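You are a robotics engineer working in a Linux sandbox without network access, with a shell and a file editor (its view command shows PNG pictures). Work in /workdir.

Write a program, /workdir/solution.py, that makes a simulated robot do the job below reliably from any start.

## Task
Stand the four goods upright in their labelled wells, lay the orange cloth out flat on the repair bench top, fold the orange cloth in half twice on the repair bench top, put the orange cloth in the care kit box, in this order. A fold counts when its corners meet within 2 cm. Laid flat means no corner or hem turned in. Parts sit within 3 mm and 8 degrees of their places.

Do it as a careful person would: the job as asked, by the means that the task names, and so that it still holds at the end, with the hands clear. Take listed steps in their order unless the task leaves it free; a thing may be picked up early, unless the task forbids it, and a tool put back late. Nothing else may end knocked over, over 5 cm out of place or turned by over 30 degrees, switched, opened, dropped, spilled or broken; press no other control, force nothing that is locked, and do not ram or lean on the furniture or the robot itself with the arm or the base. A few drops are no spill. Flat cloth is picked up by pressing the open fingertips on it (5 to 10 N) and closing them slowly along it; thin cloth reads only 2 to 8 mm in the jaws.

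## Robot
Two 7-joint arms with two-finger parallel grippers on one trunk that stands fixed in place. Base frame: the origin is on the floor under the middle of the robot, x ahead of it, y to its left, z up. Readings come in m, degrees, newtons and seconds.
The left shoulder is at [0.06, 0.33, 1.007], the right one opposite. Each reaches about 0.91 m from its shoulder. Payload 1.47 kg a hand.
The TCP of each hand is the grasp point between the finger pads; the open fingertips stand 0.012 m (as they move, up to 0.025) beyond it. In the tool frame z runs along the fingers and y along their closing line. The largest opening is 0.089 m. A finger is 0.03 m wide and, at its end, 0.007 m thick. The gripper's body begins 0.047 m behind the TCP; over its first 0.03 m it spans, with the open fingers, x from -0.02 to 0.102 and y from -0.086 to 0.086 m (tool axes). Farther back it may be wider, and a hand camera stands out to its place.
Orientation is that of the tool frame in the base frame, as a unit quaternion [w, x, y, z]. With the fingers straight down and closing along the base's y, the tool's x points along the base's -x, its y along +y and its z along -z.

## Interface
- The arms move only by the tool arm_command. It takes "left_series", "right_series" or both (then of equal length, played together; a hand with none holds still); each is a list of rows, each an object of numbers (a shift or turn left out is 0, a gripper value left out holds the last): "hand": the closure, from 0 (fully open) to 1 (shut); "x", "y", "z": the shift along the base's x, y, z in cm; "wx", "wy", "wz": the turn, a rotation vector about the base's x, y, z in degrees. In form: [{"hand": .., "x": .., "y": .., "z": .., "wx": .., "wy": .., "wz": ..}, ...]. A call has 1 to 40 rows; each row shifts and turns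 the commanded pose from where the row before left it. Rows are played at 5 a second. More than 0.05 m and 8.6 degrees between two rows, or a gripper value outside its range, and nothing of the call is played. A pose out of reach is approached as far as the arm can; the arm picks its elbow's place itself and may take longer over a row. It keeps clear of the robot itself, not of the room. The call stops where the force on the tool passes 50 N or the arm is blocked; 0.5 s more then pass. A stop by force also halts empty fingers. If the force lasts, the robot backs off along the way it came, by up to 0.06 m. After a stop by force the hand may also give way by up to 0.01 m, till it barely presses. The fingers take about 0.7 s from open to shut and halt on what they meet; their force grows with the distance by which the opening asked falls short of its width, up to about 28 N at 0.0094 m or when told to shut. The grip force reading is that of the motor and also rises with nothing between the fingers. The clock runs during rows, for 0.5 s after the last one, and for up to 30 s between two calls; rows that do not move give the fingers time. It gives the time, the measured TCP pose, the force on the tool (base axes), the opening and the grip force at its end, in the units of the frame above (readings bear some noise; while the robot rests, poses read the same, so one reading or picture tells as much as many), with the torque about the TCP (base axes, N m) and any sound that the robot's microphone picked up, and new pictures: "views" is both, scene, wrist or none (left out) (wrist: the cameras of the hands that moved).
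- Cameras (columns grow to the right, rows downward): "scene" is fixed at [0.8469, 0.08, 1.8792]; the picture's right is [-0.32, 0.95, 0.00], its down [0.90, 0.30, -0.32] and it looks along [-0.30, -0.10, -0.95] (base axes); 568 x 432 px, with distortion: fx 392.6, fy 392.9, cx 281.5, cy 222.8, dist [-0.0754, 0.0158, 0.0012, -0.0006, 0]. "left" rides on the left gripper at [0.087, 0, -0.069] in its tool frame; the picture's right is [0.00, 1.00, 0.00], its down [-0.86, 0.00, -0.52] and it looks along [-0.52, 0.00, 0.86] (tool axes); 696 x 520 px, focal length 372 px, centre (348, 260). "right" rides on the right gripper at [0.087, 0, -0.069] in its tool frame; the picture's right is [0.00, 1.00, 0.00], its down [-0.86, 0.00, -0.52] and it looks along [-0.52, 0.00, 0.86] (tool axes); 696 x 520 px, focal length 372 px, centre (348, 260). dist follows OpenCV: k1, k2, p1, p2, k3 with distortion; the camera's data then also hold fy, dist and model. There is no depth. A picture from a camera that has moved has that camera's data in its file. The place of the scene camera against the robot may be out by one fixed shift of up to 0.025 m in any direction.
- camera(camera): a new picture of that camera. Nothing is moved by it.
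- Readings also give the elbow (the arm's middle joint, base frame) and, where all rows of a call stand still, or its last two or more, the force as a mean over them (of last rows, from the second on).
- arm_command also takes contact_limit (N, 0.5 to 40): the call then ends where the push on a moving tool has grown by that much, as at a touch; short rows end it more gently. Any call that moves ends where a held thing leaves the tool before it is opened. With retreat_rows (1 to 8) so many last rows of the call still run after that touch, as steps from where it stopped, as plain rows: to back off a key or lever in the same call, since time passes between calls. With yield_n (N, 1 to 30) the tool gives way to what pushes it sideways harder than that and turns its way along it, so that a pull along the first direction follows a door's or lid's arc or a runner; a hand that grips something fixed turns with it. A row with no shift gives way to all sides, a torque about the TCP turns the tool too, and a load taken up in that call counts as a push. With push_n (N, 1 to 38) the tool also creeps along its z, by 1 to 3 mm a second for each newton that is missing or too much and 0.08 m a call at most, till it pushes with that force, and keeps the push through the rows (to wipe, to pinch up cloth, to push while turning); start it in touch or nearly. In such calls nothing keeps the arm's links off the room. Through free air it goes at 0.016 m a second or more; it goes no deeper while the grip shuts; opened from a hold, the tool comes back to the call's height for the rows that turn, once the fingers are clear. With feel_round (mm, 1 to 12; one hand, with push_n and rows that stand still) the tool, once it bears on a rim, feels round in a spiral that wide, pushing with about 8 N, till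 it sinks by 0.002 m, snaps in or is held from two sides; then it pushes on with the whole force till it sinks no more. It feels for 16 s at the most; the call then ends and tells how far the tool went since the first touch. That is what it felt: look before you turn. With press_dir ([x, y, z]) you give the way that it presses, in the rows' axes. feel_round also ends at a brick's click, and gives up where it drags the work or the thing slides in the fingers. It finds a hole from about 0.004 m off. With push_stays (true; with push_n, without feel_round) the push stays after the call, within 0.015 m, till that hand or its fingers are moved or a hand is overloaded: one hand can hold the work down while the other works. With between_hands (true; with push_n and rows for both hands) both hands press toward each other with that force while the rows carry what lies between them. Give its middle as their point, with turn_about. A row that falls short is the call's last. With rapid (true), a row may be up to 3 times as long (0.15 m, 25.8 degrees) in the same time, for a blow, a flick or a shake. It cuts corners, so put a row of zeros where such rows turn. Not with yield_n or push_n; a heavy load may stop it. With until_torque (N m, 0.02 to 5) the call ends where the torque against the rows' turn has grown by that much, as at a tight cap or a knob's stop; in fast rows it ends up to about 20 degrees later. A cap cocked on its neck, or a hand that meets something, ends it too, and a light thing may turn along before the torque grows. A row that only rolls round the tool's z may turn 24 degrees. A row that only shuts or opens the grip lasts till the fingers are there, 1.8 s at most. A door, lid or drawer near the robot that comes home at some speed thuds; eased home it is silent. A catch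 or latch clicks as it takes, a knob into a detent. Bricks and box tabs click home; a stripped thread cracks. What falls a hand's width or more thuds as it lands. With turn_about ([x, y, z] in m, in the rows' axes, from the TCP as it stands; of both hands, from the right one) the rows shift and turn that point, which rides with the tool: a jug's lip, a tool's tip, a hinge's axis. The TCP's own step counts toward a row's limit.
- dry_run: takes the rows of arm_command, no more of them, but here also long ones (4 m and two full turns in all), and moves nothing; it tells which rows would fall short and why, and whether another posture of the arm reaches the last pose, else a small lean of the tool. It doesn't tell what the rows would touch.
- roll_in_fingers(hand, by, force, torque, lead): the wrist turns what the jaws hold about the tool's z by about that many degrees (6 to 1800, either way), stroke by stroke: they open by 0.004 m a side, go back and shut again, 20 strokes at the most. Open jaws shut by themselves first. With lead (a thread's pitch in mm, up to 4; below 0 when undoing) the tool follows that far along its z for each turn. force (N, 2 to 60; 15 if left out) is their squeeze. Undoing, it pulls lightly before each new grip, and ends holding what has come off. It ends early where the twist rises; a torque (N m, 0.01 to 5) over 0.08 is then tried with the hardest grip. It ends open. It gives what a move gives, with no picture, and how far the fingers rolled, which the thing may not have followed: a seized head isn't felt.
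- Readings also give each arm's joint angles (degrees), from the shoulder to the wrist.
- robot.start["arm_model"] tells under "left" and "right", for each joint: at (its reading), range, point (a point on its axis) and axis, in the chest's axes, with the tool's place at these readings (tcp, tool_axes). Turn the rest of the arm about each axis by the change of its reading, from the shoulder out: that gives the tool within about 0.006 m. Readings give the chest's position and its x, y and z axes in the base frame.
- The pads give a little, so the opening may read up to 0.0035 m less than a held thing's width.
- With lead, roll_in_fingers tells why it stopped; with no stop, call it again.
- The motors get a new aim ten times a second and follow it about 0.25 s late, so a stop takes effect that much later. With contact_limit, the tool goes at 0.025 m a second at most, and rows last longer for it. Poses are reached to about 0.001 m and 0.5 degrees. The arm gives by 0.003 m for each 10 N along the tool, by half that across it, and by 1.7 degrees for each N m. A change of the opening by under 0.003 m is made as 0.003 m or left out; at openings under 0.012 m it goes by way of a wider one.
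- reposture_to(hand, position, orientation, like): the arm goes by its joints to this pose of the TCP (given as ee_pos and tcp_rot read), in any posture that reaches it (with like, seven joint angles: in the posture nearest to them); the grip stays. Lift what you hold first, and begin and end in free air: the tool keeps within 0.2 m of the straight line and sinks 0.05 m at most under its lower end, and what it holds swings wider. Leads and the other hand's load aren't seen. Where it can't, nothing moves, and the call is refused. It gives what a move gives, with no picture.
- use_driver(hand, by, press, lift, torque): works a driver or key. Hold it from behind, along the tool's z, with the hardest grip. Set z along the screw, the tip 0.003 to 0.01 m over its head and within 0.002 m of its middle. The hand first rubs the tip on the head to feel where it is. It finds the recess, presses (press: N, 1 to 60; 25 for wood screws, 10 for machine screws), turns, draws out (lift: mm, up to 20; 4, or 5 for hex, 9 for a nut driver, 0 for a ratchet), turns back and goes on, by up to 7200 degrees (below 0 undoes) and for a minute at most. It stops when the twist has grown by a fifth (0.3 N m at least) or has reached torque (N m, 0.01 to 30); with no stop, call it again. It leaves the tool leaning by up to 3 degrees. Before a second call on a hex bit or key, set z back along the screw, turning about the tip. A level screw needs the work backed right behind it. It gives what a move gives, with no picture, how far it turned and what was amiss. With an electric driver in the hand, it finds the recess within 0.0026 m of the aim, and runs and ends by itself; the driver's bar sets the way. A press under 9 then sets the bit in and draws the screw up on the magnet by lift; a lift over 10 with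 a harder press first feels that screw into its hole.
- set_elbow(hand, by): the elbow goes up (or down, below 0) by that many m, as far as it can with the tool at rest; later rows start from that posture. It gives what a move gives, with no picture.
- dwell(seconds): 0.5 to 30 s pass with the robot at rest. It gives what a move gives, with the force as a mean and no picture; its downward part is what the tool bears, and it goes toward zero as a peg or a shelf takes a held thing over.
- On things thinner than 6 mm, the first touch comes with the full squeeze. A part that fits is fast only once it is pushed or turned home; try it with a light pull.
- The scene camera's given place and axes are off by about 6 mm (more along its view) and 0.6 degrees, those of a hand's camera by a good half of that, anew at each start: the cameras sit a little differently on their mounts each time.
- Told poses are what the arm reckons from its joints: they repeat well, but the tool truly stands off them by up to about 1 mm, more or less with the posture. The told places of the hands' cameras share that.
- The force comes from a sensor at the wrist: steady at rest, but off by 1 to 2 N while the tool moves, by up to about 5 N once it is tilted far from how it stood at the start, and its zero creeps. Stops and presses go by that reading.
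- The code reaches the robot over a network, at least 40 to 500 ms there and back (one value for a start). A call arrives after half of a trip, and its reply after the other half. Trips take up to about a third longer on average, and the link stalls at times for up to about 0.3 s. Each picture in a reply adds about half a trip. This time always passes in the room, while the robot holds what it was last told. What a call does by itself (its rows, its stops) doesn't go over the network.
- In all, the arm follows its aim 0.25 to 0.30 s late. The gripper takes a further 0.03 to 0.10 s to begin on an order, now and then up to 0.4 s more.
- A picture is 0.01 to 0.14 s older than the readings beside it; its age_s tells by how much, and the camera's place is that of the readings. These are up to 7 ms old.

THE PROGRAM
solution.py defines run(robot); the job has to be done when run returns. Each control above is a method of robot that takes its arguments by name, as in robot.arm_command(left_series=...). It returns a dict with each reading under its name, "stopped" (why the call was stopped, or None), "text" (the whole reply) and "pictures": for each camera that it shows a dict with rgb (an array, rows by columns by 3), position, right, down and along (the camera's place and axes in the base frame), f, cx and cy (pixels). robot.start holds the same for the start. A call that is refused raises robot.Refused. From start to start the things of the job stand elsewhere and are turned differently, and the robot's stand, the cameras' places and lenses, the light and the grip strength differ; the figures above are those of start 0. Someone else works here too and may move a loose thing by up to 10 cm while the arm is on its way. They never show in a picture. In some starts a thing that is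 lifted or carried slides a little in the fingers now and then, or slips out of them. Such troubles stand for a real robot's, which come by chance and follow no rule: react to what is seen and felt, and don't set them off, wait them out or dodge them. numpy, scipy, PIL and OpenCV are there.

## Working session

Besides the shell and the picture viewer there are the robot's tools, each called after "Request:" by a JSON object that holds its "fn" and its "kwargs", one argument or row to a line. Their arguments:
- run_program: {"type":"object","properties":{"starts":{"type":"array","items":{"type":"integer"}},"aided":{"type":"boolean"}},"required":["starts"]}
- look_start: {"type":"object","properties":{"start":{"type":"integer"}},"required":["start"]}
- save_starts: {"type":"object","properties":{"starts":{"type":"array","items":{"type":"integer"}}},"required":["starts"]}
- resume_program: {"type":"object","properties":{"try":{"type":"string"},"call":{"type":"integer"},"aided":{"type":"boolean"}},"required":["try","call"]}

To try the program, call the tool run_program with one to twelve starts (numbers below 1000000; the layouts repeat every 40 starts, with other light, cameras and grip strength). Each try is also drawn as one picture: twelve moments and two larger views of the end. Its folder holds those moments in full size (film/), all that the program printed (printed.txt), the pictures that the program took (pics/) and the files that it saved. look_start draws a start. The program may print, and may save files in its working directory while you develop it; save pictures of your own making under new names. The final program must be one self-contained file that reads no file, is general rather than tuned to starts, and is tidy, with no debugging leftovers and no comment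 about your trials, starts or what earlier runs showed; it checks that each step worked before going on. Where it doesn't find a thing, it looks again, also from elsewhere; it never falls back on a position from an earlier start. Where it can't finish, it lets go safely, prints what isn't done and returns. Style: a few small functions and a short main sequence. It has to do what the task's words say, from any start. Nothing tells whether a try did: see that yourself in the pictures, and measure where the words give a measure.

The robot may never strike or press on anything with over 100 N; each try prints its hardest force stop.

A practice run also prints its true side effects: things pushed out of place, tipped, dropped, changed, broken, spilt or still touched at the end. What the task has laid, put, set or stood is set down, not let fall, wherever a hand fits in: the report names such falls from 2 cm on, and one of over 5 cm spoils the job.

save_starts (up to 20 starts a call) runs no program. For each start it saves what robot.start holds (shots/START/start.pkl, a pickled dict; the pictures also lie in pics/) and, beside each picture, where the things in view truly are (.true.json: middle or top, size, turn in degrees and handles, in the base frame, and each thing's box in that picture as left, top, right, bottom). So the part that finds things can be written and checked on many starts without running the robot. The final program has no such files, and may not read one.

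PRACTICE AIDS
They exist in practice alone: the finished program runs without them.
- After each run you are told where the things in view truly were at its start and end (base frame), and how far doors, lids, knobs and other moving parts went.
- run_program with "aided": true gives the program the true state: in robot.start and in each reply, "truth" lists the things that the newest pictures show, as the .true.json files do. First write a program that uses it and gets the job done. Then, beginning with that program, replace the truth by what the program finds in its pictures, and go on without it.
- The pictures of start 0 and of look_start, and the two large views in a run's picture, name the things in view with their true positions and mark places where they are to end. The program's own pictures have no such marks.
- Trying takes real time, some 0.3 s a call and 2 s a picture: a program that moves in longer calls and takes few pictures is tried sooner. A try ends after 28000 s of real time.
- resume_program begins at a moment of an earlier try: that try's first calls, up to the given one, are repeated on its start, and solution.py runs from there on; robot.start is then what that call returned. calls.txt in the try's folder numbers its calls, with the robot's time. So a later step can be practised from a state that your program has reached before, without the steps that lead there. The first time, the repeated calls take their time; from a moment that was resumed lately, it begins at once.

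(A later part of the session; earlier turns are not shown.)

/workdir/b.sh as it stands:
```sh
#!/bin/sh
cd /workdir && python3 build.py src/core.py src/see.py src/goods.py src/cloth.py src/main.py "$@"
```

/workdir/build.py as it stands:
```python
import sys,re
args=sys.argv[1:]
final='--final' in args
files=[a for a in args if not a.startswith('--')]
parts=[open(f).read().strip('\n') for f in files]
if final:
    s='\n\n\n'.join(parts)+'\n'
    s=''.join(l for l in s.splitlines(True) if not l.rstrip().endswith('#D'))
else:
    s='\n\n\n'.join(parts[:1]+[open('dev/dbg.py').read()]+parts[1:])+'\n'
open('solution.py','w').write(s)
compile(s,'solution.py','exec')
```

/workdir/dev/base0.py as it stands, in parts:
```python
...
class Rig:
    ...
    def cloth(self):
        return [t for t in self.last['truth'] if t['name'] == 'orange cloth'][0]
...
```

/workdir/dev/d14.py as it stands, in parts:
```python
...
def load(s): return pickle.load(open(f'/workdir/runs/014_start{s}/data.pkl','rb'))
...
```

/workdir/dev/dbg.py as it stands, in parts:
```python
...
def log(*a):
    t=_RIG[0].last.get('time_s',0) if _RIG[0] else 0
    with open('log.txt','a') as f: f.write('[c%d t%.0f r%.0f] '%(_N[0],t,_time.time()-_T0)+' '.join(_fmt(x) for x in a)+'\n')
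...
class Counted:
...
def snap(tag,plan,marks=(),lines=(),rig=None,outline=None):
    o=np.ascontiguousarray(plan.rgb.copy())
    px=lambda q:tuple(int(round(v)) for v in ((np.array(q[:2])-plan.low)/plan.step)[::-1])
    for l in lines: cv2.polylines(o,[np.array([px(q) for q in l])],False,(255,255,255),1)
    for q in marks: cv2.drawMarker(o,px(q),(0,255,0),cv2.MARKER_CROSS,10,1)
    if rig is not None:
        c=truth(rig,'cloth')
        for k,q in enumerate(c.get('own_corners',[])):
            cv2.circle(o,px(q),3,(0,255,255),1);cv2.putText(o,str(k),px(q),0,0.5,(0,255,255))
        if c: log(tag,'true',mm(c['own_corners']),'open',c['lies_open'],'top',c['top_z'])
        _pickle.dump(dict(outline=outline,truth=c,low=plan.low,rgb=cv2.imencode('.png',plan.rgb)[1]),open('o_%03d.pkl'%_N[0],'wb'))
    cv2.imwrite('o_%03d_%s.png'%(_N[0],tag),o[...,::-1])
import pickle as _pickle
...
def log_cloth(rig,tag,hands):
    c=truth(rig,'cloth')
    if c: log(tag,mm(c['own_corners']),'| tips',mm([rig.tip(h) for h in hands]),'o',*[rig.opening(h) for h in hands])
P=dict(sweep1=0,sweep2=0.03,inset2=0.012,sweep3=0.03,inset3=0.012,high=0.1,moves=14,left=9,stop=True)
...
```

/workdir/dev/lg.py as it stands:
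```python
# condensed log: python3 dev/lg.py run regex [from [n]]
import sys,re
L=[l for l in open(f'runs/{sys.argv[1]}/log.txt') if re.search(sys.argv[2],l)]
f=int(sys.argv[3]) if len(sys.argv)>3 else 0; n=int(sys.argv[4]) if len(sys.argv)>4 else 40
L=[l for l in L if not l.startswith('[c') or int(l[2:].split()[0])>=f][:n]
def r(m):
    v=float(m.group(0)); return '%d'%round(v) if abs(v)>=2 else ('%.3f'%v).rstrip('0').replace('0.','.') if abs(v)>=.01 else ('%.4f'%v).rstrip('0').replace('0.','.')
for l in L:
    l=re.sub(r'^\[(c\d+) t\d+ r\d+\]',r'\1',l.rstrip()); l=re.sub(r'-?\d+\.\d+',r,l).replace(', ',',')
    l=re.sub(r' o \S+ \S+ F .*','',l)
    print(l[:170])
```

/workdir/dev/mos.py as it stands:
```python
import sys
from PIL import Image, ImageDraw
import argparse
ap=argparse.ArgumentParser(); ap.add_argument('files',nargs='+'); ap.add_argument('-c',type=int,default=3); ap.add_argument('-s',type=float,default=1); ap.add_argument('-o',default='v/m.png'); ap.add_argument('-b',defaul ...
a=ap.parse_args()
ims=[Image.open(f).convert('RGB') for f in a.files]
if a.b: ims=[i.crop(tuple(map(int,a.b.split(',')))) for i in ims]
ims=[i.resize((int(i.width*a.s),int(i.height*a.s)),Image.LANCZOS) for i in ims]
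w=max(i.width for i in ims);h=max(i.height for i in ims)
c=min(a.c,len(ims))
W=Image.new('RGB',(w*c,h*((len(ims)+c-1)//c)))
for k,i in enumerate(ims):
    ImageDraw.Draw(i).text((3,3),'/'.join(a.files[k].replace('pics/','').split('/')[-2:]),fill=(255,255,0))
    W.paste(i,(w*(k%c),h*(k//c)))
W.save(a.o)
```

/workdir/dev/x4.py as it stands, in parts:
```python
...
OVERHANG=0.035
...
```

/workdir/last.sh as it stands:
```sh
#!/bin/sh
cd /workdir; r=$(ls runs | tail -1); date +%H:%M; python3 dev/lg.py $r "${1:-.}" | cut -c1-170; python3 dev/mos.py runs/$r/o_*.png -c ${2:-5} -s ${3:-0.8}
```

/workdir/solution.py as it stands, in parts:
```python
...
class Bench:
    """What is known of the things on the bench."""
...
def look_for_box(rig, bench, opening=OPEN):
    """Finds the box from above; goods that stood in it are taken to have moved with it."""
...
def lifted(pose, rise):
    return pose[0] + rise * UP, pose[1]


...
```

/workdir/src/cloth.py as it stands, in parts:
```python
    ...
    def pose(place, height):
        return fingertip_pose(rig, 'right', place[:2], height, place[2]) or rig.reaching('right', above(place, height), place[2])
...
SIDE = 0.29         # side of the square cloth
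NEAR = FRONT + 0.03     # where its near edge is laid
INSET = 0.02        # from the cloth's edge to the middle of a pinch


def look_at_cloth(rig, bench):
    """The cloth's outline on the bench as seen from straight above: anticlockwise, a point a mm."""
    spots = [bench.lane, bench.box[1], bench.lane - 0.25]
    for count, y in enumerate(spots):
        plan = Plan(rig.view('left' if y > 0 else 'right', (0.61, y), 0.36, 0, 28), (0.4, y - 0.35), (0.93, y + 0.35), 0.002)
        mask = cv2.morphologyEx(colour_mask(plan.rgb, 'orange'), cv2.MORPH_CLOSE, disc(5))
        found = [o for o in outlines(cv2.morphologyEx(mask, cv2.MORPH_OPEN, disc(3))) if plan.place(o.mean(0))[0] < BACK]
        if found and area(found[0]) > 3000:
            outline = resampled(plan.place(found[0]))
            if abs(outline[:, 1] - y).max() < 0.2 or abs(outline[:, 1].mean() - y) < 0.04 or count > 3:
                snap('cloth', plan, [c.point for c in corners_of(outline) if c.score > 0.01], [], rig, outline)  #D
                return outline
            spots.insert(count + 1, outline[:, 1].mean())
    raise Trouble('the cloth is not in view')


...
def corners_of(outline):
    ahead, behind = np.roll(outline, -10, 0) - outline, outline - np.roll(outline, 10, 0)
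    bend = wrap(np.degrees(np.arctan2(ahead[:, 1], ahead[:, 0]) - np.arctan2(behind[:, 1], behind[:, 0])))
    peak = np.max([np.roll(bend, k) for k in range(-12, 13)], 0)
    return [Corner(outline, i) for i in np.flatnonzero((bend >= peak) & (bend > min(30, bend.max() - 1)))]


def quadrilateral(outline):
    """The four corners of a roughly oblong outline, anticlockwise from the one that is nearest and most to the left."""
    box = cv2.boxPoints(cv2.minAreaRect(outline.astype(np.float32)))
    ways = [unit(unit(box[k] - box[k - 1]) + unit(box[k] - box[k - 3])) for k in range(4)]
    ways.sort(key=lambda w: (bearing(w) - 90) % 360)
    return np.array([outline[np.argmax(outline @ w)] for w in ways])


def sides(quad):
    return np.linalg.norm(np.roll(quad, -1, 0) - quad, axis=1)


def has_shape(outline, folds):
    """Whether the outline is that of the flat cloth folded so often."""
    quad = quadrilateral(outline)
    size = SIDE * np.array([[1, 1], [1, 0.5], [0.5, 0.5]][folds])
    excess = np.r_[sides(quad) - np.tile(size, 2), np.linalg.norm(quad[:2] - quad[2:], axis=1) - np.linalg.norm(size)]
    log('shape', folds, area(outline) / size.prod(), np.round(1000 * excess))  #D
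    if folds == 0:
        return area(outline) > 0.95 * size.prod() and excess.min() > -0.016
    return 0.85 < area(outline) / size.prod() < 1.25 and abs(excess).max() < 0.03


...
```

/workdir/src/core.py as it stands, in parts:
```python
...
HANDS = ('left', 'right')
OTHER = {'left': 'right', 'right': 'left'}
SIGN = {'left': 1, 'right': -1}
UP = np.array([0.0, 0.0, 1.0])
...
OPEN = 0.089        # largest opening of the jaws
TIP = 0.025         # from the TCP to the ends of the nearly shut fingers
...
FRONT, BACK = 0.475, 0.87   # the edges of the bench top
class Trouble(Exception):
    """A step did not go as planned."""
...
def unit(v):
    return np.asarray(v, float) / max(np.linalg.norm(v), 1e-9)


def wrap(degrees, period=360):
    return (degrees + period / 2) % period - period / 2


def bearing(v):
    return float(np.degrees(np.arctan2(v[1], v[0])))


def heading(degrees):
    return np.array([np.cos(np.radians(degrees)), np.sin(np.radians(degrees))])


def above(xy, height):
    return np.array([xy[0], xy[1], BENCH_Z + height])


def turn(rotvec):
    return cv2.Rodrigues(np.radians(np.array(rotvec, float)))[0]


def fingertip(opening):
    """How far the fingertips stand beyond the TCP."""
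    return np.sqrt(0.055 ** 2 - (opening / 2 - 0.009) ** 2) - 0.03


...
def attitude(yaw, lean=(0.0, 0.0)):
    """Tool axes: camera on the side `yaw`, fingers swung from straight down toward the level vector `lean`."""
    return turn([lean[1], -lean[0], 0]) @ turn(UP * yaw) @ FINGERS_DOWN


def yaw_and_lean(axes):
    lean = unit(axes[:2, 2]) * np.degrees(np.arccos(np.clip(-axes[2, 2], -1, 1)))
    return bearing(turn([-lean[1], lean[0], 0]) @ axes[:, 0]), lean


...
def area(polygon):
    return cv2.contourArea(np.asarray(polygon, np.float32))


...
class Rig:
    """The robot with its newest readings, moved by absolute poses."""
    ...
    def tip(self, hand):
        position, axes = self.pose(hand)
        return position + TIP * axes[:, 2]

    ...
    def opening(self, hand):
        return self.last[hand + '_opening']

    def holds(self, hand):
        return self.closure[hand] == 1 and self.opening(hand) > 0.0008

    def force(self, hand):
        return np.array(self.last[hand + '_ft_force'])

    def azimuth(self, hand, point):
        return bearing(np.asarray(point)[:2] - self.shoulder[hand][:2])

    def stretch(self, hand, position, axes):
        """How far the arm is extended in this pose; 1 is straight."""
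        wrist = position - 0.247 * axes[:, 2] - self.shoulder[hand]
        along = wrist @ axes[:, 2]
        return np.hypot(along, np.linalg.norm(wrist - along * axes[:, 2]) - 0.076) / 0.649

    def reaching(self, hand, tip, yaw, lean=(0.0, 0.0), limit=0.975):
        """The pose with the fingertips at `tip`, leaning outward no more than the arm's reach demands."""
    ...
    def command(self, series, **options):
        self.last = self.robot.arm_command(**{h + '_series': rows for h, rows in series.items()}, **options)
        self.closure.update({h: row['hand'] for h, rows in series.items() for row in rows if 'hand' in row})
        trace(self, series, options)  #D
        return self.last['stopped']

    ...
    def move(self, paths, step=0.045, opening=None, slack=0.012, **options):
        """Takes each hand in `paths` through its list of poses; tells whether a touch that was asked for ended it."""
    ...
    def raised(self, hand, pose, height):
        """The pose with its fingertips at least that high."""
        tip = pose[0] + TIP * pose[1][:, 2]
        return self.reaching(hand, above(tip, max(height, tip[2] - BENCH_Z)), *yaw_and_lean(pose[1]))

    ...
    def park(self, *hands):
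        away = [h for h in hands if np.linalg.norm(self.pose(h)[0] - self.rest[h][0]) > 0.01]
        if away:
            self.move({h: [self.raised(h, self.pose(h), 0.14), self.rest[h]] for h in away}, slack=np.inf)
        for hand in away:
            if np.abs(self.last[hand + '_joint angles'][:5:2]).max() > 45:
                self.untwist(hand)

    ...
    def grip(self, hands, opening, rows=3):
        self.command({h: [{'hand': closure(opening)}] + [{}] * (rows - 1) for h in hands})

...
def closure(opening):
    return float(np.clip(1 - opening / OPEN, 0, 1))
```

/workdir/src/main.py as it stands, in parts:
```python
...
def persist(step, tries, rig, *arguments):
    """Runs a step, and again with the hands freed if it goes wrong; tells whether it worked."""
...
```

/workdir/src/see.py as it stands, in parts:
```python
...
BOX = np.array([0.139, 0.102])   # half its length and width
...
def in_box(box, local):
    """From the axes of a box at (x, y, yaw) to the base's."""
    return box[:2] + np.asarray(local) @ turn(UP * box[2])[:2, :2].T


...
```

View /workdir/v/m.png

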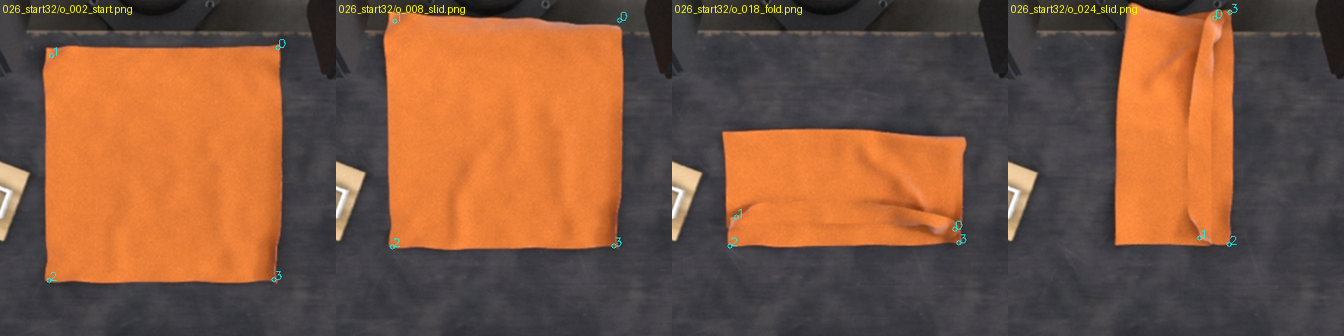

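```bash
cd /workdir
for s in 24 30 70; do python3 dev/lg.py 018_start$s 'pinch|TROUBLE|NOTE' | grep -B2 -E "TROUBLE|NOTE" | cut -c1-135 | head -14; echo; done; grep -h TROUBLE runs/018_start{24,30,70}/log.txt | grep -o "([a-z]* on .*" | cut -c1-100; python3 dev/mos.py runs/018_start30/o_*_cloth.png runs/018_start70/o_*_cloth.png -c 9 -s 0.45 -b 120,40,580,460; python3 -c "
import pickle;m=pickle.load(open('shots/0/start.pkl','rb'))['arm_model']['left'];print(m['range'])"; grep -n "def hand_points\|def clear\|^def \|^[A-Z_]* = " src/goods.py
```

```text
c32 pinch left [.672,-.131] 92 12 z .0034 o .0024 7
c32 pinch right [.51,-.181] -42 . z .0041 o .0052 5
c33 TROUBLE fold_and_pack_cloth stopped in row 28 (left hand): the force on the tool passed its limit at 53 N (the readings are from af

c26 pinch left [.66,.15] 148 . z .0008 o .0032 5
c26 pinch right [.601,-.111] 9 . z .0023 o .0032 6
c33 TROUBLE fold_and_pack_cloth a pose is out of reach
--
c92 pinch left [.492,.141] 87 . z .0011 o .0023 6
c92 pinch right [.677,-.019] -85 . z .0025 o .0032 6
c93 TROUBLE fold_and_pack_cloth a pose is out of reach
c105 pinch left [.665,.098] 38 . z .0009 o .0023 6
c105 pinch right [.698,-.173] -148 . z .0051 o .0055 9
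c108 TROUBLE fold_and_pack_cloth stopped in row 2 (right hand): the force on the tool passed its limit at 50 N (the readings are from a

c49 pinch left [.762,.03] 118 11 z .0033 o .0022 6
c49 pinch right [.619,-.174] -173 . z .0025 o .011 6
c50 TROUBLE fold_and_pack_cloth stopped in row 38 (left hand): the held thing left the tool; the commanded pose is now the measured one
c59 TROUBLE fold_and_pack_cloth a pose is out of reach
c68 TROUBLE fold_and_pack_cloth a pose is out of reach
c76 TROUBLE fold_and_pack_cloth a pose is out of reach
c85 NOTE left hand out of reach,approached as far as the arm can row 13 (row 13: the arm would meet the other arm; short by .026 m and 
c85 TROUBLE fold_and_pack_cloth a pose is out of reach
c87 NOTE left hand out of reach,approached as far as the arm can row 1 (row 1: the arm would meet the other arm; short by .004 m and . 
c94 NOTE left hand out of reach,approached as far as the arm can row 14 (row 14: the arm would meet the other arm; short by .013 m and 
c94 TROUBLE fold_and_pack_cloth a pose is out of reach
c96 NOTE left hand out of reach,approached as far as the arm can row 2 (row 2: the arm would meet the other arm; short by .009 m and . 

(hand on the other arm); the commanded pose is now the measured one
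[[-175.0, 175.0], [-116.0, 118.0], [-175.0, 175.0], [-3.0, 181.0], [-175.0, 175.0], [-95.0, 178.0], [-175.0, 175.0]]
27:def look_for_box(rig, bench, opening=OPEN):
41:def check_cameras(rig, bench):
53:def look_for_clutter(rig, bench):
61:def look_at(rig, bench, hand, spot, scale=1.0):
74:def search(rig, bench):
83:def gripper_parts(opening):
91:def ease(rig, hand, pose, opening, obstacles):
108:def within(frame, pose):
112:def relative(frame, pose):
116:def grasps(good, pose):
128:def free_spots(rig, bench, good):
137:def best_move(rig, hands, good, start, goals, obstacles):
153:def plan_move(rig, bench, good):
173:def lifted(pose, rise):
177:def take(rig, hand, pick, width):
187:def carry(rig, hand, pose, obstacles):
196:def release(rig, hand, wider):
201:def set_down(rig, hand, pose, obstacles):
207:def put_in_well(rig, bench, good, hold, axes):
229:def advance(rig, bench, good, hand):
256:def stand_goods(rig, bench):
```

View /workdir/v/m.png

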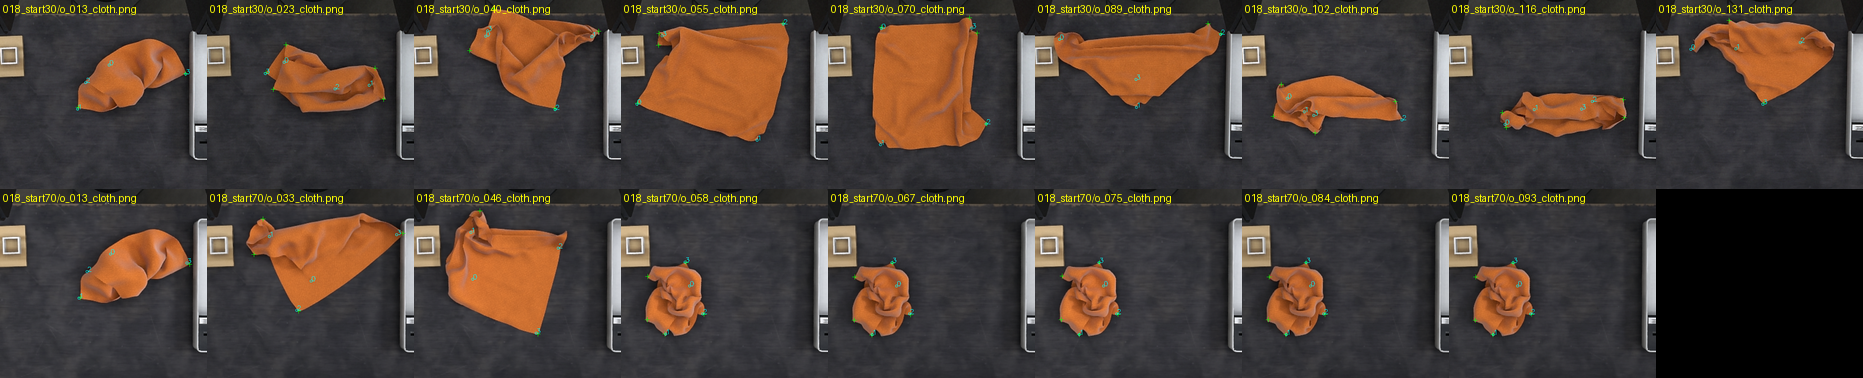

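```bash
cd /workdir; cp src/cloth.py dev/cloth_v2.py; python3 - <<'E'
s=open('src/cloth.py').read()
head=s[:s.index('def has_shape')]
head=head.replace('''NEAR = FRONT + 0.03     # where its near edge is laid
INSET = 0.02        # from the cloth's edge to the middle of a pinch
''','''OVERHANG = 0.035    # how far it is slid over the bench's edge to be gripped flat
''').replace("(0.61, y), 0.36, 0, 28)","(0.62, y), 0.35, 0, 28)")
new='''def bluntness(outline, corner):
    """How much is missing from the tip of a right-angled corner, judged by its width just behind the tip."""
    depth = (outline - corner) @ unit(outline.mean(0) - corner)
    return area(outline[depth < 0.025]) / 0.05 - 0.0125


def has_shape(outline, folds):
    """Whether the outline is that of the flat cloth folded so often."""
    quad = quadrilateral(outline)
    size = SIDE * np.array([[1, 1], [0.5, 1], [0.5, 0.5]][folds])
    excess = np.r_[np.sort(sides(quad)) - np.repeat(size, 2), np.linalg.norm(quad[:2] - quad[2:], axis=1) - np.linalg.norm(size)]
    blunt = max(bluntness(outline, corner) for corner in quad)
    log('shape', folds, area(outline) / size.prod(), np.round(1000 * excess), [round(1000 * bluntness(outline, c)) for c in quad])  #D
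    if folds == 0:
        return area(outline) > 0.95 * size.prod() and excess.min() > -0.016 and blunt < 0.008
    return 0.85 < area(outline) / size.prod() < 1.25 and abs(excess).max() < 0.03


# ---------------------------------------------------------------- fingertips on the cloth

def fingertip_pose(rig, hand, spot, height, yaw):
    """Both fingertips at one height over `spot`: if the reach demands a lean, it is about their closing line."""
    way = heading(yaw) * np.sign(heading(yaw) @ heading(rig.azimuth(hand, spot)))
    for lean in range(33):
        axes = attitude(yaw, lean * way)
        position = above(spot, height + 0.014 * np.sin(np.radians(lean))) - TIP * axes[:, 2]
        if rig.stretch(hand, position, axes) < 0.985:
            return position, axes
    return None


def aim(rig, hand, middle, outward, travel=0.0):
    """The pose and direction for jaws that work along `outward`, or as near it as the reach allows."""
    liked = rig.azimuth(hand, middle) + 75 * SIGN[hand]
    for askew in (0, 15, -15, 30, -30, 45, -45):
        way = heading(bearing(outward) + askew)
        if pose := fingertip_pose(rig, hand, middle + travel * way, 0.002, liked + wrap(bearing(way) + 90 - liked, 180)):
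            return (pose[0] - np.r_[travel * way, 0], pose[1]), way
    return None


def touch_down(rig, poses, opening):
    rig.park(*(h for h in HANDS if h not in poses and not rig.holds(h)))
    poses = {h: lifted(pose, fingertip(opening) - TIP) for h, pose in poses.items()}
    rig.move({h: [rig.raised(h, pose, 0.06), lifted(pose, 0.02)] for h, pose in poses.items()}, opening=opening)
    rig.move({h: [pose] for h, pose in poses.items()}, contact_limit=8)


def work_jaws(rig, ways, widths, **options):
    """Takes the jaws through these widths such that only the finger toward each hand's way moves."""
    series = {}
    for hand, way in ways.items():
        _, across, along = rig.pose(hand)[1].T
        rows = series[hand] = [{} for _ in range(len(widths) + 2)]
        for k, (was, width) in enumerate(zip(widths, widths[1:])):
            shift = (width - was) / 2 * across * np.sign(across[:2] @ way) - (fingertip(width) - fingertip(was)) * along
            rows[k + 2].update(zip('xyz', map(float, 100 * shift)))
            rows[k + 3].update(hand=closure(width), wz=0.3 * (-1) ** k)
    rig.command(series, **options)


def rise(rig, hands, height=0.06):
    rig.move({h: [rig.raised(h, rig.pose(h), height)] for h in hands}, step=0.03)


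def let_go(rig, hands):
    rig.grip(hands, 0.04)
    rise(rig, hands, 0.1)


def pinch(rig, aims):
    """Presses the open fingertips on the cloth and sweeps the outer one in; a hand that misses tries farther in."""
    if not all(aims.values()):
        raise Trouble('the cloth is out of reach')
    for deeper in (0, 0.012):
        touch_down(rig, {h: (position - np.r_[deeper * way, 0], axes) for h, ((position, axes), way) in aims.items()}, 0.054)
        work_jaws(rig, {h: way for h, (_, way) in aims.items()}, np.r_[np.linspace(0.054, 0.012, 5), 0], push_n=7)
        log_cloth(rig, 'pinched', aims)  #D
        aims = {h: aims[h] for h in aims if not 0.001 < rig.opening(h) < 0.022}
        if not aims:
            return
        let_go(rig, list(aims))
    raise Trouble('the fingers do not catch the cloth')


def stroke(rig, start, outward):
    """One fingertip pins the cloth at `start` while the other brushes 7 cm outward over it."""
    for hand in sorted(HANDS, key=lambda h: -SIGN[h] * (start[1] + 0.07 * outward[1])):
        if aimed := aim(rig, hand, start, outward, 0.045):
            (position, axes), way = aimed
            touch_down(rig, {hand: (position, turn([2 * way[1], -2 * way[0], 0]) @ axes)}, 0.012)
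            work_jaws(rig, {hand: way}, np.linspace(0.012, 0.086, 10), push_n=5)
            return rise(rig, [hand])


def slide(rig, start, end, twist):
    """Moves and turns the whole cloth under the open fingertips."""
    hand = 'left' if start[1] + end[1] > 0 else 'right'
    if not (pose := fingertip_pose(rig, hand, start, 0.003, rig.azimuth(hand, start))):
        raise Trouble('the cloth is out of reach')
    touch_down(rig, {hand: pose}, 0.065)
    count = int(max(np.linalg.norm(end - start) / 0.012, abs(twist) / 5)) + 1
    row = dict(zip(('x', 'y', 'wz'), map(float, np.r_[100 * (end - start), twist] / count)))
    rig.command({hand: [{}] * 3 + [row] * min(count, 36) + [{}]}, push_n=5)
    rise(rig, [hand])


# ---------------------------------------------------------------- laying the cloth flat

def is_free(bench, point):
    return FRONT + 0.005 < point[0] < BACK - 0.02 and -0.2 < point[1] - bench.lane and point[1] < bench.box[1] - BOX[1] - 0.03


def choose_pair(rig, bench, outline, handicap):
    """The two most corner-like points to lift the cloth by, with the hands' aims; None for those if it must be turned first."""
    choices = []
    for left, right in product(corners_of(outline), repeat=2):
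        span = left.point - right.point
        gap, skew = np.linalg.norm(span), wrap(bearing(span) - 90)
        if gap < 0.15 or abs(skew) > 90:
            continue
        joined = any(n > 0.7 * gap and unit(end - a.point) @ unit(b.point - a.point) > 0.97
                     for a, b in ((left, right), (right, left)) if a.score > 0.05 for n, end in zip(a.lengths, a.ends))
        score = left.score + right.score + 0.04 * joined + 0.1 * min(gap, 0.25) - 3 * area(outline) * (gap > 1.12 * SIDE)
        if area(outline) > 0.85 * SIDE ** 2:
            score += 0.3 * ((outline.mean(0) - left.point) @ heading(skew) > 0)
        aims = {h: aim(rig, h, c.point + 0.019 * c.inward, -c.inward) for h, c in zip(HANDS, (left, right))}
        handy = abs(skew) < 40 and all(aims.values()) and is_free(bench, left.point) and is_free(bench, right.point)
        choices.append((score - handicap * (not handy), (left, right), skew, aims if handy else None))
    return max(choices, key=lambda c: c[0])[1:] if choices else (None, 0, None)


def both(rig, middle, gap, height, yaws):
    return {h: rig.reaching(h, above(np.add(middle, (0, SIGN[h] * gap / 2)), height), yaws[h], (0, -12 * SIGN[h])) for h in HANDS}


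def through(stages):
    return {h: [stage[h] for stage in stages] for h in stages[0]}


def pull_taut(rig, middle, height, gap, yaws):
    """Parts the hands till the cloth between them begins to pull; returns their distance."""
    slack = np.inf
    while True:
        rig.move(through([both(rig, middle, gap, height, yaws)]), step=0.03)
        if not all(map(rig.holds, HANDS)):
            raise Trouble('the cloth slipped out')
        pull = (rig.force('right')[1] - rig.force('left')[1]) / 2
        slack = min(slack + 0.1, pull)
        if pull - slack > 0.7 or gap > 1.35 * SIDE:
            log('taut', gap, pull - slack, rig.opening('left'), rig.opening('right'))  #D
            return gap - min(0.012, (pull - slack) / 300)
        gap += 0.012 if abs(gap - 0.87 * SIDE) < 0.03 else 0.02


def spread(rig, bench, outline, pair, skew, aims):
    """Lifts the cloth by two points, pulls it taut and draws it onto the bench over the edge, which opens what is tucked under."""
    pinch(rig, aims)
    body, yaws = skew + 180 * ((outline.mean(0) - pair[0].point) @ heading(skew) < 0), {}
    for hand, corner in zip(HANDS, pair):
        yaw = rig.yaw(hand) - skew - wrap(bearing(corner.inward) - body)
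        yaws[hand] = SIGN[hand] * np.clip(SIGN[hand] * yaw + 45, -20, 125)
    gap = np.clip(0.9 * np.linalg.norm(rig.tip('left') - rig.tip('right')), 0.09, 0.78 * SIDE)
    middle, height = (0.6, bench.lane), SIDE + 0.02
    rig.move(through([{h: rig.raised(h, rig.pose(h), 0.08) for h in HANDS}, both(rig, middle, gap, height, yaws)]), step=0.03)
    gap = pull_taut(rig, middle, height, gap, yaws)
    way = [(-0.05, height), (-0.05, 0.21), (0.05, 0.07), (0.26, 0.035), (0.285, 0.018)]
    stages = [both(rig, (FRONT + x, bench.lane), gap, z, yaws) for x, z in way]
    rig.move(through(stages[:1]), step=0.025)
    rig.move(through(stages[1:]), step=0.025)
    let_go(rig, HANDS)


def trail(rig, bench, hand):
    """Lays what one hand holds along the middle of the free part of the bench."""
    rig.grip([OTHER[hand]], OPEN)
    rise(rig, [hand], 0.3)
    rig.park(OTHER[hand])
    way = [((0.62, bench.lane - 0.15 * SIGN[hand]), 0.38), ((0.62, bench.lane + 0.15 * SIGN[hand]), 0.02)]
    rig.move({hand: [rig.reaching(hand, above(xy, height), 30 * SIGN[hand]) for xy, height in way]}, step=0.03)
    let_go(rig, [hand])


def drag_out(rig, bench, outline):
    hand = 'left' if outline[:, 1].mean() > 0 else 'right'
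    corners = sorted((c for c in corners_of(outline) if is_free(bench, c.point)), key=lambda c: -c.score)
    aims = [aim(rig, hand, c.point + 0.019 * c.inward, -c.inward) for c in corners]
    pinch(rig, {hand: next(filter(None, aims), aim(rig, hand, outline.mean(0), heading(90)))})
    trail(rig, bench, hand)


def open_out(rig, bench, outline):
    pair, skew, aims = choose_pair(rig, bench, outline, 0.02)
    if pair and not aims and is_free(bench, outline.mean(0)):
        slide(rig, outline.mean(0), np.array([0.65, bench.lane]), -skew)
        outline = look_at_cloth(rig, bench)
    pair, skew, aims = choose_pair(rig, bench, outline, 1)
    if not aims:
        return drag_out(rig, bench, outline)
    try:
        spread(rig, bench, outline, pair, skew, aims)
    except Trouble as trouble:
        log('TROUBLE in spread', trouble)  #D
        if holding := [h for h in HANDS if rig.holds(h)]:
            trail(rig, bench, holding[0])
        else:
            drag_out(rig, bench, look_at_cloth(rig, bench))


def strokes_needed(outline):
    """(start, direction) of strokes toward the places where the outline falls short of the full square."""
    edges = np.roll(outline, -25, 0) - outline
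    angle = np.angle(np.sum(np.exp(4j * np.arctan2(edges[:, 1], edges[:, 0])))) / 4
    axes = turn(UP * np.degrees(angle))[:2, :2]
    local = outline @ axes
    middle, half = (local.max(0) + local.min(0)) / 2, np.ptp(local, axis=0) / 2
    half = np.maximum(half, SIDE - half)
    strokes = []
    for place in [(x, y) for y in (1, 0.35, -0.35, -1) for x in (1, 0.35, -0.35, -1) if 1 in (abs(x), abs(y))]:
        outward = unit(np.trunc(place))
        offset = middle + half * place - local
        short = np.min(offset @ outward + np.maximum(0, 5 * (np.abs(offset @ [-outward[1], outward[0]]) - 0.012)))
        if 0.012 * (0 in outward) - 0.01 * (0 not in outward) < short < 0.1:
            for depth in np.arange(0.068, max(2 * short + 0.06, 0.07), 0.045)[::-1]:
                strokes.append((axes @ (middle + half * place - depth * outward), axes @ outward))
    return strokes


def lay_flat(rig, bench, outline):
    """Opens the cloth out till it is nearly square, then strokes it for as long as that enlarges it."""
    least = 0.78 * SIDE ** 2
    for _ in range(P['moves']):
        if area(outline) > least:
            least = area(outline) + 0.01 * SIDE ** 2
            log('strokes', len(strokes_needed(outline)))  #D
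            for start, outward in strokes_needed(outline):
                stroke(rig, start, outward)
        else:
            least = 0.78 * SIDE ** 2
            open_out(rig, bench, outline)
        outline = look_at_cloth(rig, bench)
        if has_shape(outline, 0):
            return
    raise Trouble('the cloth does not come flat')


# ---------------------------------------------------------------- folding and packing the cloth

ARCH = ((0.1, 0.035), (0.4, 0.088), (0.6, 0.088), (0.92, 0.04), (1, 0.016))     # (part of the way, height) of a fold


def landings(rig, quad):
    """Where the fingertips are, and where they go when the near side is folded onto the far one."""
    tips = np.array([rig.tip(h)[:2] for h in HANDS])
    ahead, across = unit(quad[2] + quad[3] - quad[0] - quad[1]), unit(quad[3] - quad[2])
    ends = quad[:1:-1] + tips - quad[:2] - np.outer(2 * (tips - quad[:2]) @ ahead - P['over'], ahead)
    spare = (ends[0] - ends[1]) @ across - np.linalg.norm(tips[0] - tips[1])
    return zip(HANDS, tips, ends - np.outer([0.5, -0.5], spare * across))


def stroke_far_corners(rig, quad):
    ahead, across = unit(quad[2] + quad[3] - quad[0] - quad[1]), unit(quad[3] - quad[2])
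    for corner, outward in ((quad[3], unit(ahead + across)), (quad[2], unit(ahead - across))):
        stroke(rig, corner - 0.075 * outward, outward)


def fold_once(rig, bench, outline):
    """Both hands pinch the near edge at its ends and lay it on the far one."""
    quad = quadrilateral(outline)
    ahead, across = unit(quad[2] + quad[3] - quad[0] - quad[1]), unit(quad[0] - quad[1])
    pinch(rig, {h: aim(rig, h, corner - 0.022 * SIGN[h] * across + 0.009 * ahead, -ahead) for h, corner in zip(HANDS, quad)})
    rig.move({h: [rig.reaching(h, above(start + part * (end - start), height), rig.yaw(h)) for part, height in ARCH]
              for h, start, end in landings(rig, quad)}, step=0.02)
    log_cloth(rig, 'landed', HANDS)  #D
    let_go(rig, HANDS)
    log_cloth(rig, 'free', [])  #D
    stroke_far_corners(rig, quad)


def edgewise(rig, hand, tip, forward, inward):
    """The pose with the pads parallel to the bench's edge, the fingers leaning forward and toward the other hand."""
    axes = turn([0, -forward, 0]) @ attitude(90 * SIGN[hand], (0, -inward * SIGN[hand]))
    return rig.reaching(hand, tip, *yaw_and_lean(axes))


def slide_over_edge(rig, bench, quad, y):
    """Slides the cloth till the side between its first two corners juts over the edge; returns its corners there."""
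    ahead, middle = unit(quad[2] + quad[3] - quad[0] - quad[1]), quad.mean(0)
    middle = middle + max(0, 0.085 - (middle - quad[0]) @ ahead) * ahead
    slide(rig, middle, np.array([FRONT - OVERHANG + (middle - quad[:2].mean(0)) @ ahead, y]), -bearing(ahead))
    quad = quadrilateral(look_at_cloth(rig, bench))
    if abs(quad[:2, 0] - FRONT + OVERHANG).max() > 0.018:
        raise Trouble('the cloth did not slide to the edge')
    return quad


def grip_overhang(rig, places, inward):
    """Each hand brings its lower finger up under the jutting cloth at its y and shuts the upper one on it."""
    def poses(*way):
        paths = {h: [edgewise(rig, h, above((FRONT + x, y), z), 35, inward) for x, z in way] for h, y in places.items()}
        return {h: [(p + SIGN[h] * 0.04 * a[:, 1] + (TIP - fingertip(0.08)) * a[:, 2], a) for p, a in path] for h, path in paths.items()}
    rig.park(*(h for h in HANDS if h not in places))
    rig.move(poses((-0.055, 0.05), (-0.055, -0.025)), opening=0.08)
    rig.move(poses((-0.016, -0.025), (-0.008, 0.005)), step=0.015)
    work_jaws(rig, dict.fromkeys(places, heading(0)), np.r_[np.linspace(0.08, 0.012, 5), 0])
    log_cloth(rig, 'flat', places); log([rig.force(h) for h in places], [rig.last[h + '_joint angles'] for h in places])  #D
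    if not all(0.0019 < rig.opening(h) < 0.02 for h in places):
        raise Trouble('the fingers do not hold all layers of the cloth')


def fold_again(rig, bench, outline):
    """Turns a short side over the bench's edge; both hands grip it there and lay it on the other one."""
    quad = quadrilateral(outline)
    if sides(quad)[0] > sides(quad)[1]:
        quad = np.roll(quad, 1, 0)
    quad = slide_over_edge(rig, bench, quad, min(0, bench.box[1] - 0.22))
    grip_overhang(rig, {h: corner[1] - 0.018 * SIGN[h] for h, corner in zip(HANDS, quad)}, 22)
    rig.move({h: [edgewise(rig, h, above(start + part * (end - start), height + 0.004), 28 - 38 * part, 22) for part, height in ARCH]
              for h, start, end in landings(rig, quad)}, step=0.02)
    log_cloth(rig, 'landed', HANDS)  #D
    let_go(rig, HANDS)
    log_cloth(rig, 'free', [])  #D
    stroke_far_corners(rig, quad)


def pack(rig, bench, outline):
    """The left hand grips the last fold over the bench's edge and lays the cloth into the box, loose edges first."""
    quad = slide_over_edge(rig, bench, quadrilateral(outline), bench.box[1] - 0.24)
    look_for_box(rig, bench)
    grip_overhang(rig, {'left': quad[:2, 1].mean()}, 0)
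    start, yaw = rig.tip('left')[:2], bench.box[2]
    over = [(start + (0.02, 0), 0.06, 25), (start + (0.08, 0), 0.18, 10), (in_box(bench.box, (0.025, 0)), 0.18, 10)]
    down = [(in_box(bench.box, (x, 0)), z, lean) for x, z, lean in ((0.025, 0.125, 15), (-0.045, 0.075, 35), (-0.086, 0.028, 35))]
    for way in over, down:
        rig.move({'left': [rig.reaching('left', above(xy, z), yaw + 90, lean * heading(yaw)) for xy, z, lean in way]}, step=0.018)
        log_cloth(rig, 'at', ['left'])  #D
    rig.grip(['left'], 0.02)
    rig.shift('left', -0.07 * rig.pose('left')[1][:, 2], step=0.015)


def is_packed(bench, outline):
    local = (outline - bench.box[:2]) @ turn(UP * bench.box[2])[:2, :2]
    return np.abs(local - (-0.035, 0)).max() < 0.103


def fold_and_pack_cloth(rig, bench):
    """Looks at the cloth after every move and goes on from what it sees; a bad fold is spread out again."""
    rig.rest = {h: rig.reaching(h, above((0.6, bench.lane + 0.33 * SIGN[h]), 0.3), 0) for h in HANDS}
    folded = False
    for _ in range(12):
        outline = look_at_cloth(rig, bench)
        possible = [0] if bench.folds is None else [bench.folds + folded, bench.folds, 0]
        bench.folds = next((n for n in possible if has_shape(outline, n)), None)
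        if bench.folds == 2 and is_packed(bench, outline):
            return
        if P['stop'] and bench.folds is None and len(possible) > 1: return  #D
        {None: lay_flat, 0: fold_once, 1: fold_again, 2: pack}[bench.folds](rig, bench, outline)
        folded = bench.folds in (0, 1)
    raise Trouble('the cloth does not come right')
'''
open('src/cloth.py','w').write(head+new)
d=open('dev/dbg.py').read()
import re
d=re.sub(r"P=dict\(.*\)\n","P=dict(moves=10,stop=True,over=0.006)\n",d)
d=d.replace("    cv2.imwrite('o_%03d_%s.png'%(_N[0],tag),o[...,::-1])","    if o.shape[1]>600: o=o[10:450,130:570]\n    cv2.imwrite('o_%03d_%s.png'%(_N[0],tag),o[...,::-1])")
open('dev/dbg.py','w').write(d)
E
cat > dev/r1.py <<'E'
def run(robot):
    rig, bench = Rig(Counted(robot)), Bench()
    bench.lane=0.05; bench.box=np.array([0.634,0.431,-10])
    try:
        persist(fold_and_pack_cloth, 1, rig, bench)
    except Exception as e:
        import traceback; log(traceback.format_exc()[-700:])
E
./b.sh dev/r1.py
```

```text
(no output)
```

Request:
{"fn": "resume_program", "kwargs": {
  "try": "020_start32",
  "call": 58,
  "aided": true
}}

```text
start 32: the program ran to its end; ended at 246 s after 28 calls; force stops 0; side effects: none; picture: runs/027_start32/film.png
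truly, at the start (base frame, m): screen spray middle [0.717, -0.342, 0.774], turned -110.0 degrees; green tube of cotton buds middle [0.508, -0.199, 0.801], turned 145.0 degrees; red dust brush middle [0.64, -0.272, 0.815], turned -111.0 degrees; yellow felt squeegee middle [0.616, -0.335, 0.802], turned -111.0 degrees; orange cloth middle [0.58, 0.031, 0.778], its own corners [[0.531, 0.028, 0.761], [0.569, -0.066, 0.761], [0.527, 0.019, 0.762], [0.613, 0.17, 0.761]], 24% lying open; repair bench top top [0.825, 0.31, 0.76], turned -90.0 degrees; care kit box top [0.615, 0.33, 0.764], turned -90.0 degrees; bagged phone case middle [0.587, -0.773, 0.903], turned 160.0 degrees; bagged phone case middle [0.625, -0.773, 0.903], turned 160.0 degrees; bagged phone case middle [0.663, -0.773, 0.903], turned 160.0 degrees; bagged phone case middle [0.701, -0.773, 0.903], turned 160.0 degrees; bagged phone case middle [0.755, -0.773, 0.901], turned 160.0 degrees; bagged phone case middle [0.809, -0.773, 0.901], turned 160.0 degrees; care kit box middle [0.65, 0.33, 0.773], turned -90.0 degrees; bagged phone case middle [0.861, -0.773, 0.903], turned 160.0 degrees
truly, at the end (base frame, m): screen spray middle [0.717, -0.342, 0.774], turned -110.0 degrees; green tube of cotton buds middle [0.508, -0.199, 0.801], turned 145.0 degrees; red dust brush middle [0.64, -0.272, 0.815], turned -111.0 degrees; yellow felt squeegee middle [0.616, -0.335, 0.802], turned -111.0 degrees; orange cloth middle [0.589, 0.004, 0.76], its own corners [[0.451, 0.081, 0.75], [0.737, 0.063, 0.767], [0.732, 0.073, 0.761], [0.444, 0.075, 0.748]], 50% lying open; repair bench top top [0.825, 0.31, 0.76], turned -90.0 degrees; care kit box top [0.599, 0.437, 0.764], turned -100.0 degrees; care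 kit box middle [0.634, 0.431, 0.773], turned -100.0 degrees; goods stand middle [0.646, -0.255, 0.771], turned -111.0 degrees; phone main board middle [0.84, 0.31, 0.761], turned -78.0 degrees; job card middle [0.802, 0.57, 0.76], turned -100.0 degrees; screen cleaning sponge middle [0.9, 0.44, 0.77]
truly, parts that move: tweezers leg turns from 0 (shut) to 5 (open) degrees: -0 at the start, -0 to -0 on the way, -0 at the end
Not done: fold and pack cloth (the cloth did not slide to the edge)
```

```bash
cd /workdir; ./last.sh . 6 0.7
```

```text
05:46
c2 cloth true 489,187,7 499,-96,19 780,-99,9 779,182,19 open .98 top .779
c2 shape 0 1.032 [-3,-1.,2,4,4,-2] [.,3,2,1.]
c5 pinched 524,186,9 529,-85,24 781,-100,8 779,181,21 | tips 524,165,1 527,-80,1 o .0037 .0076
c6 landed 747,185,20 745,-93,37 784,-99,9 778,185,19 | tips 748,165,12 748,-83,10 o .0023 .0021
c8 free 790,178,14 775,-102,6 783,-100,3 794,182,15 | tips  o
c21 cloth true 800,176,6 776,-108,7 785,-102,1 795,184,7 open .51 top .775
c21 shape 1 1.057 [-11,-6,6,11,3,5] [5,5,10,6]
c27 cloth true 451,81,-10 737,63,7 732,73,1 444,75,-12 open .5 top .772
c27 TROUBLE fold_and_pack_cloth the cloth did not slide to the edge
```

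View /workdir/v/m.png

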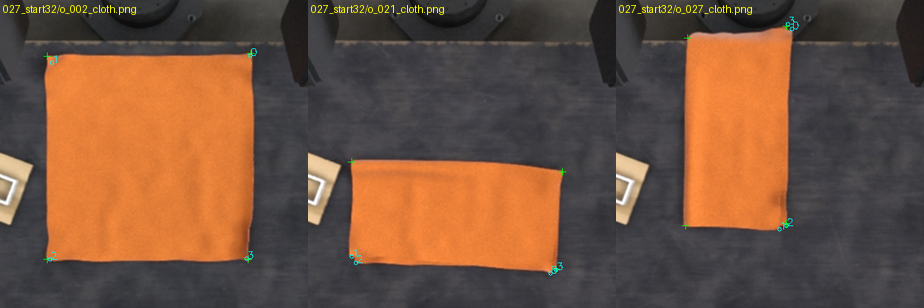

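```bash
cd /workdir; python3 - <<'E'
s=open('src/cloth.py').read()
s=s.replace("OVERHANG = 0.035 ","OVERHANG = 0.026 ")
s=s.replace('''    count = int(max(np.linalg.norm(end - start) / 0.012, abs(twist) / 5)) + 1
    row = dict(zip(('x', 'y', 'wz'), map(float, np.r_[100 * (end - start), twist] / count)))
    rig.command({hand: [{}] * 3 + [row] * min(count, 36) + [{}]}, push_n=5)
''','''    parts = np.linspace(0, 1, int(np.clip(max(np.linalg.norm(end - start) / 0.012, abs(twist) / 4), 3, 36)))
    steps = np.diff(np.c_[np.outer(parts, 100 * (end - start)), twist * np.minimum(1, 1.3 * parts)], axis=0)
    rig.command({hand: [{}] * 3 + [dict(zip(('x', 'y', 'wz'), map(float, step))) for step in steps] + [{}]}, push_n=5)
''')
s=s.replace('''    quad = quadrilateral(look_at_cloth(rig, bench))
    if abs(quad[:2, 0] - FRONT + OVERHANG).max() > 0.018:
        raise Trouble('the cloth did not slide to the edge')
    return quad
''','''    there = quadrilateral(look_at_cloth(rig, bench))
    there[:2, 0] = there[:1:-1, 0] - sides(quad)[::-2]
    log('there', there)  #D
    if abs(there[:2, 0] - FRONT + OVERHANG).max() > 0.015:
        raise Trouble('the cloth did not slide to the edge')
    return there
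''')
s=s.replace("poses((-0.055, 0.05), (-0.055, -0.025))","poses((-0.045, 0.05), (-0.045, -0.027))").replace("poses((-0.016, -0.025), (-0.008, 0.005))","poses((-0.01, -0.027), (-0.006, 0.006))")
s=s.replace("(1, 0.016))","(1, 0.018))").replace("(-0.086, 0.028, 35)","(-0.088, 0.028, 35)")
open('src/cloth.py','w').write(s)
E
sed -i 's/    try:/    bench.folds=1\n    try:/' dev/r1.py; ./b.sh dev/r1.py
```

```text
(no output)
```

Request:
{"fn": "resume_program", "kwargs": {
  "try": "027_start32",
  "call": 79,
  "aided": true
}}

```text
start 32: the program ran to its end; ended at 368 s after 49 calls; force stops 0; side effects: none; picture: runs/028_start32/film.png
truly, at the start (base frame, m): screen spray middle [0.717, -0.342, 0.774], turned -110.0 degrees; green tube of cotton buds middle [0.508, -0.199, 0.801], turned 145.0 degrees; red dust brush middle [0.64, -0.272, 0.815], turned -111.0 degrees; yellow felt squeegee middle [0.616, -0.335, 0.802], turned -111.0 degrees; orange cloth middle [0.58, 0.031, 0.778], its own corners [[0.531, 0.028, 0.761], [0.569, -0.066, 0.761], [0.527, 0.019, 0.762], [0.613, 0.17, 0.761]], 24% lying open; repair bench top top [0.825, 0.31, 0.76], turned -90.0 degrees; care kit box top [0.615, 0.33, 0.764], turned -90.0 degrees; bagged phone case middle [0.587, -0.773, 0.903], turned 160.0 degrees; bagged phone case middle [0.625, -0.773, 0.903], turned 160.0 degrees; bagged phone case middle [0.663, -0.773, 0.903], turned 160.0 degrees; bagged phone case middle [0.701, -0.773, 0.903], turned 160.0 degrees; bagged phone case middle [0.755, -0.773, 0.901], turned 160.0 degrees; bagged phone case middle [0.809, -0.773, 0.901], turned 160.0 degrees; care kit box middle [0.65, 0.33, 0.773], turned -90.0 degrees; bagged phone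 case middle [0.861, -0.773, 0.903], turned 160.0 degrees
truly, at the end (base frame, m): screen spray middle [0.717, -0.342, 0.774], turned -110.0 degrees; green tube of cotton buds middle [0.508, -0.199, 0.801], turned 145.0 degrees; red dust brush middle [0.64, -0.272, 0.815], turned -111.0 degrees; yellow felt squeegee middle [0.616, -0.335, 0.802], turned -111.0 degrees; orange cloth middle [0.593, 0.437, 0.772], its own corners [[0.675, 0.49, 0.769], [0.634, 0.473, 0.764], [0.625, 0.497, 0.765], [0.676, 0.489, 0.768]], 25% lying open; repair bench top top [0.825, 0.31, 0.76], turned -90.0 degrees; care kit box top [0.599, 0.437, 0.764], turned -100.0 degrees; goods stand middle [0.646, -0.255, 0.771], turned -111.0 degrees; care kit box middle [0.634, 0.431, 0.773], turned -100.0 degrees; phone main board middle [0.84, 0.31, 0.761], turned -78.0 degrees
truly, parts that move: tweezers leg turns from 0 (shut) to 5 (open) degrees: -0 at the start, -0 to -0 on the way, -0 at the end; heating plate knob turns from 0 (shut) to 120 (open) degrees: 0 at the start, 0 to 0 on the way, 0 at the end
```

```bash
cd /workdir; ./last.sh . 6 0.7
```

```text
05:58
c2 cloth true 800,176,6 776,-108,7 785,-102,1 795,184,7 open .51 top .775
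c2 shape 1 1.057 [-11,-6,5,11,3,5] [4,5,11,6]
c8 cloth true 459,80,6 747,63,7 741,72,1 452,76,6 open .5 top .773
c8 there [[.445,.076],[.442,-.069],[.744,-.071],[.74,.071]]
c11 flat 465,80,19 739,69,8 739,73,1 462,72,22 | tips 471,57,10 469,-50,7 o .0023 .0021
c11 [[1.3,.3,10],[.3,-.3,2]] [[110,39,-68,141,137,27,11],[59,17,-22,134,164,11,-40]]
c12 landed 717,78,27 743,69,9 741,72,1 718,69,33 | tips 717,54,19 723,-54,21 o .0023 .0021
c14 free 744,75,12 744,71,4 741,73,1 741,74,13 | tips  o
c21 untwist left [-6,13,.3,81,.1,86,-5]
c28 cloth true 746,77,6 744,72,3 740,73,1 745,78,8 open .26 top .777
c28 shape 2 1.101 [3,3,5,7,7,6] [1.,2,2,2]
c36 cloth true 600,263,6 598,259,3 594,260,1 599,265,8 open .27 top .777
c36 there [[.449,.268],[.45,.114],[.6,.117],[.597,.266]]
c38 box [.633,.43,-10] [1.,1.,1.,.,1.,1.,1.]
c41 flat 594,262,8 593,258,6 591,261,1 589,263,10 | tips 470,191,6 o .0037
c41 [[.5,-.7,3]] [[-91,-24,118,162,-4,-24,129]]
c42 at 667,491,50 648,487,53 647,490,52 667,491,55 | tips 656,426,179 o .0032
c43 at 674,490,9 634,473,4 624,497,5 676,489,9 | tips 546,445,27 o .0032
c49 cloth true 675,490,9 634,473,4 625,497,5 676,489,8 open .25 top .786
c49 shape 2 .999 [-10,-2,-1.,.,-4,-5] [7,1.,1.,1.]
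```

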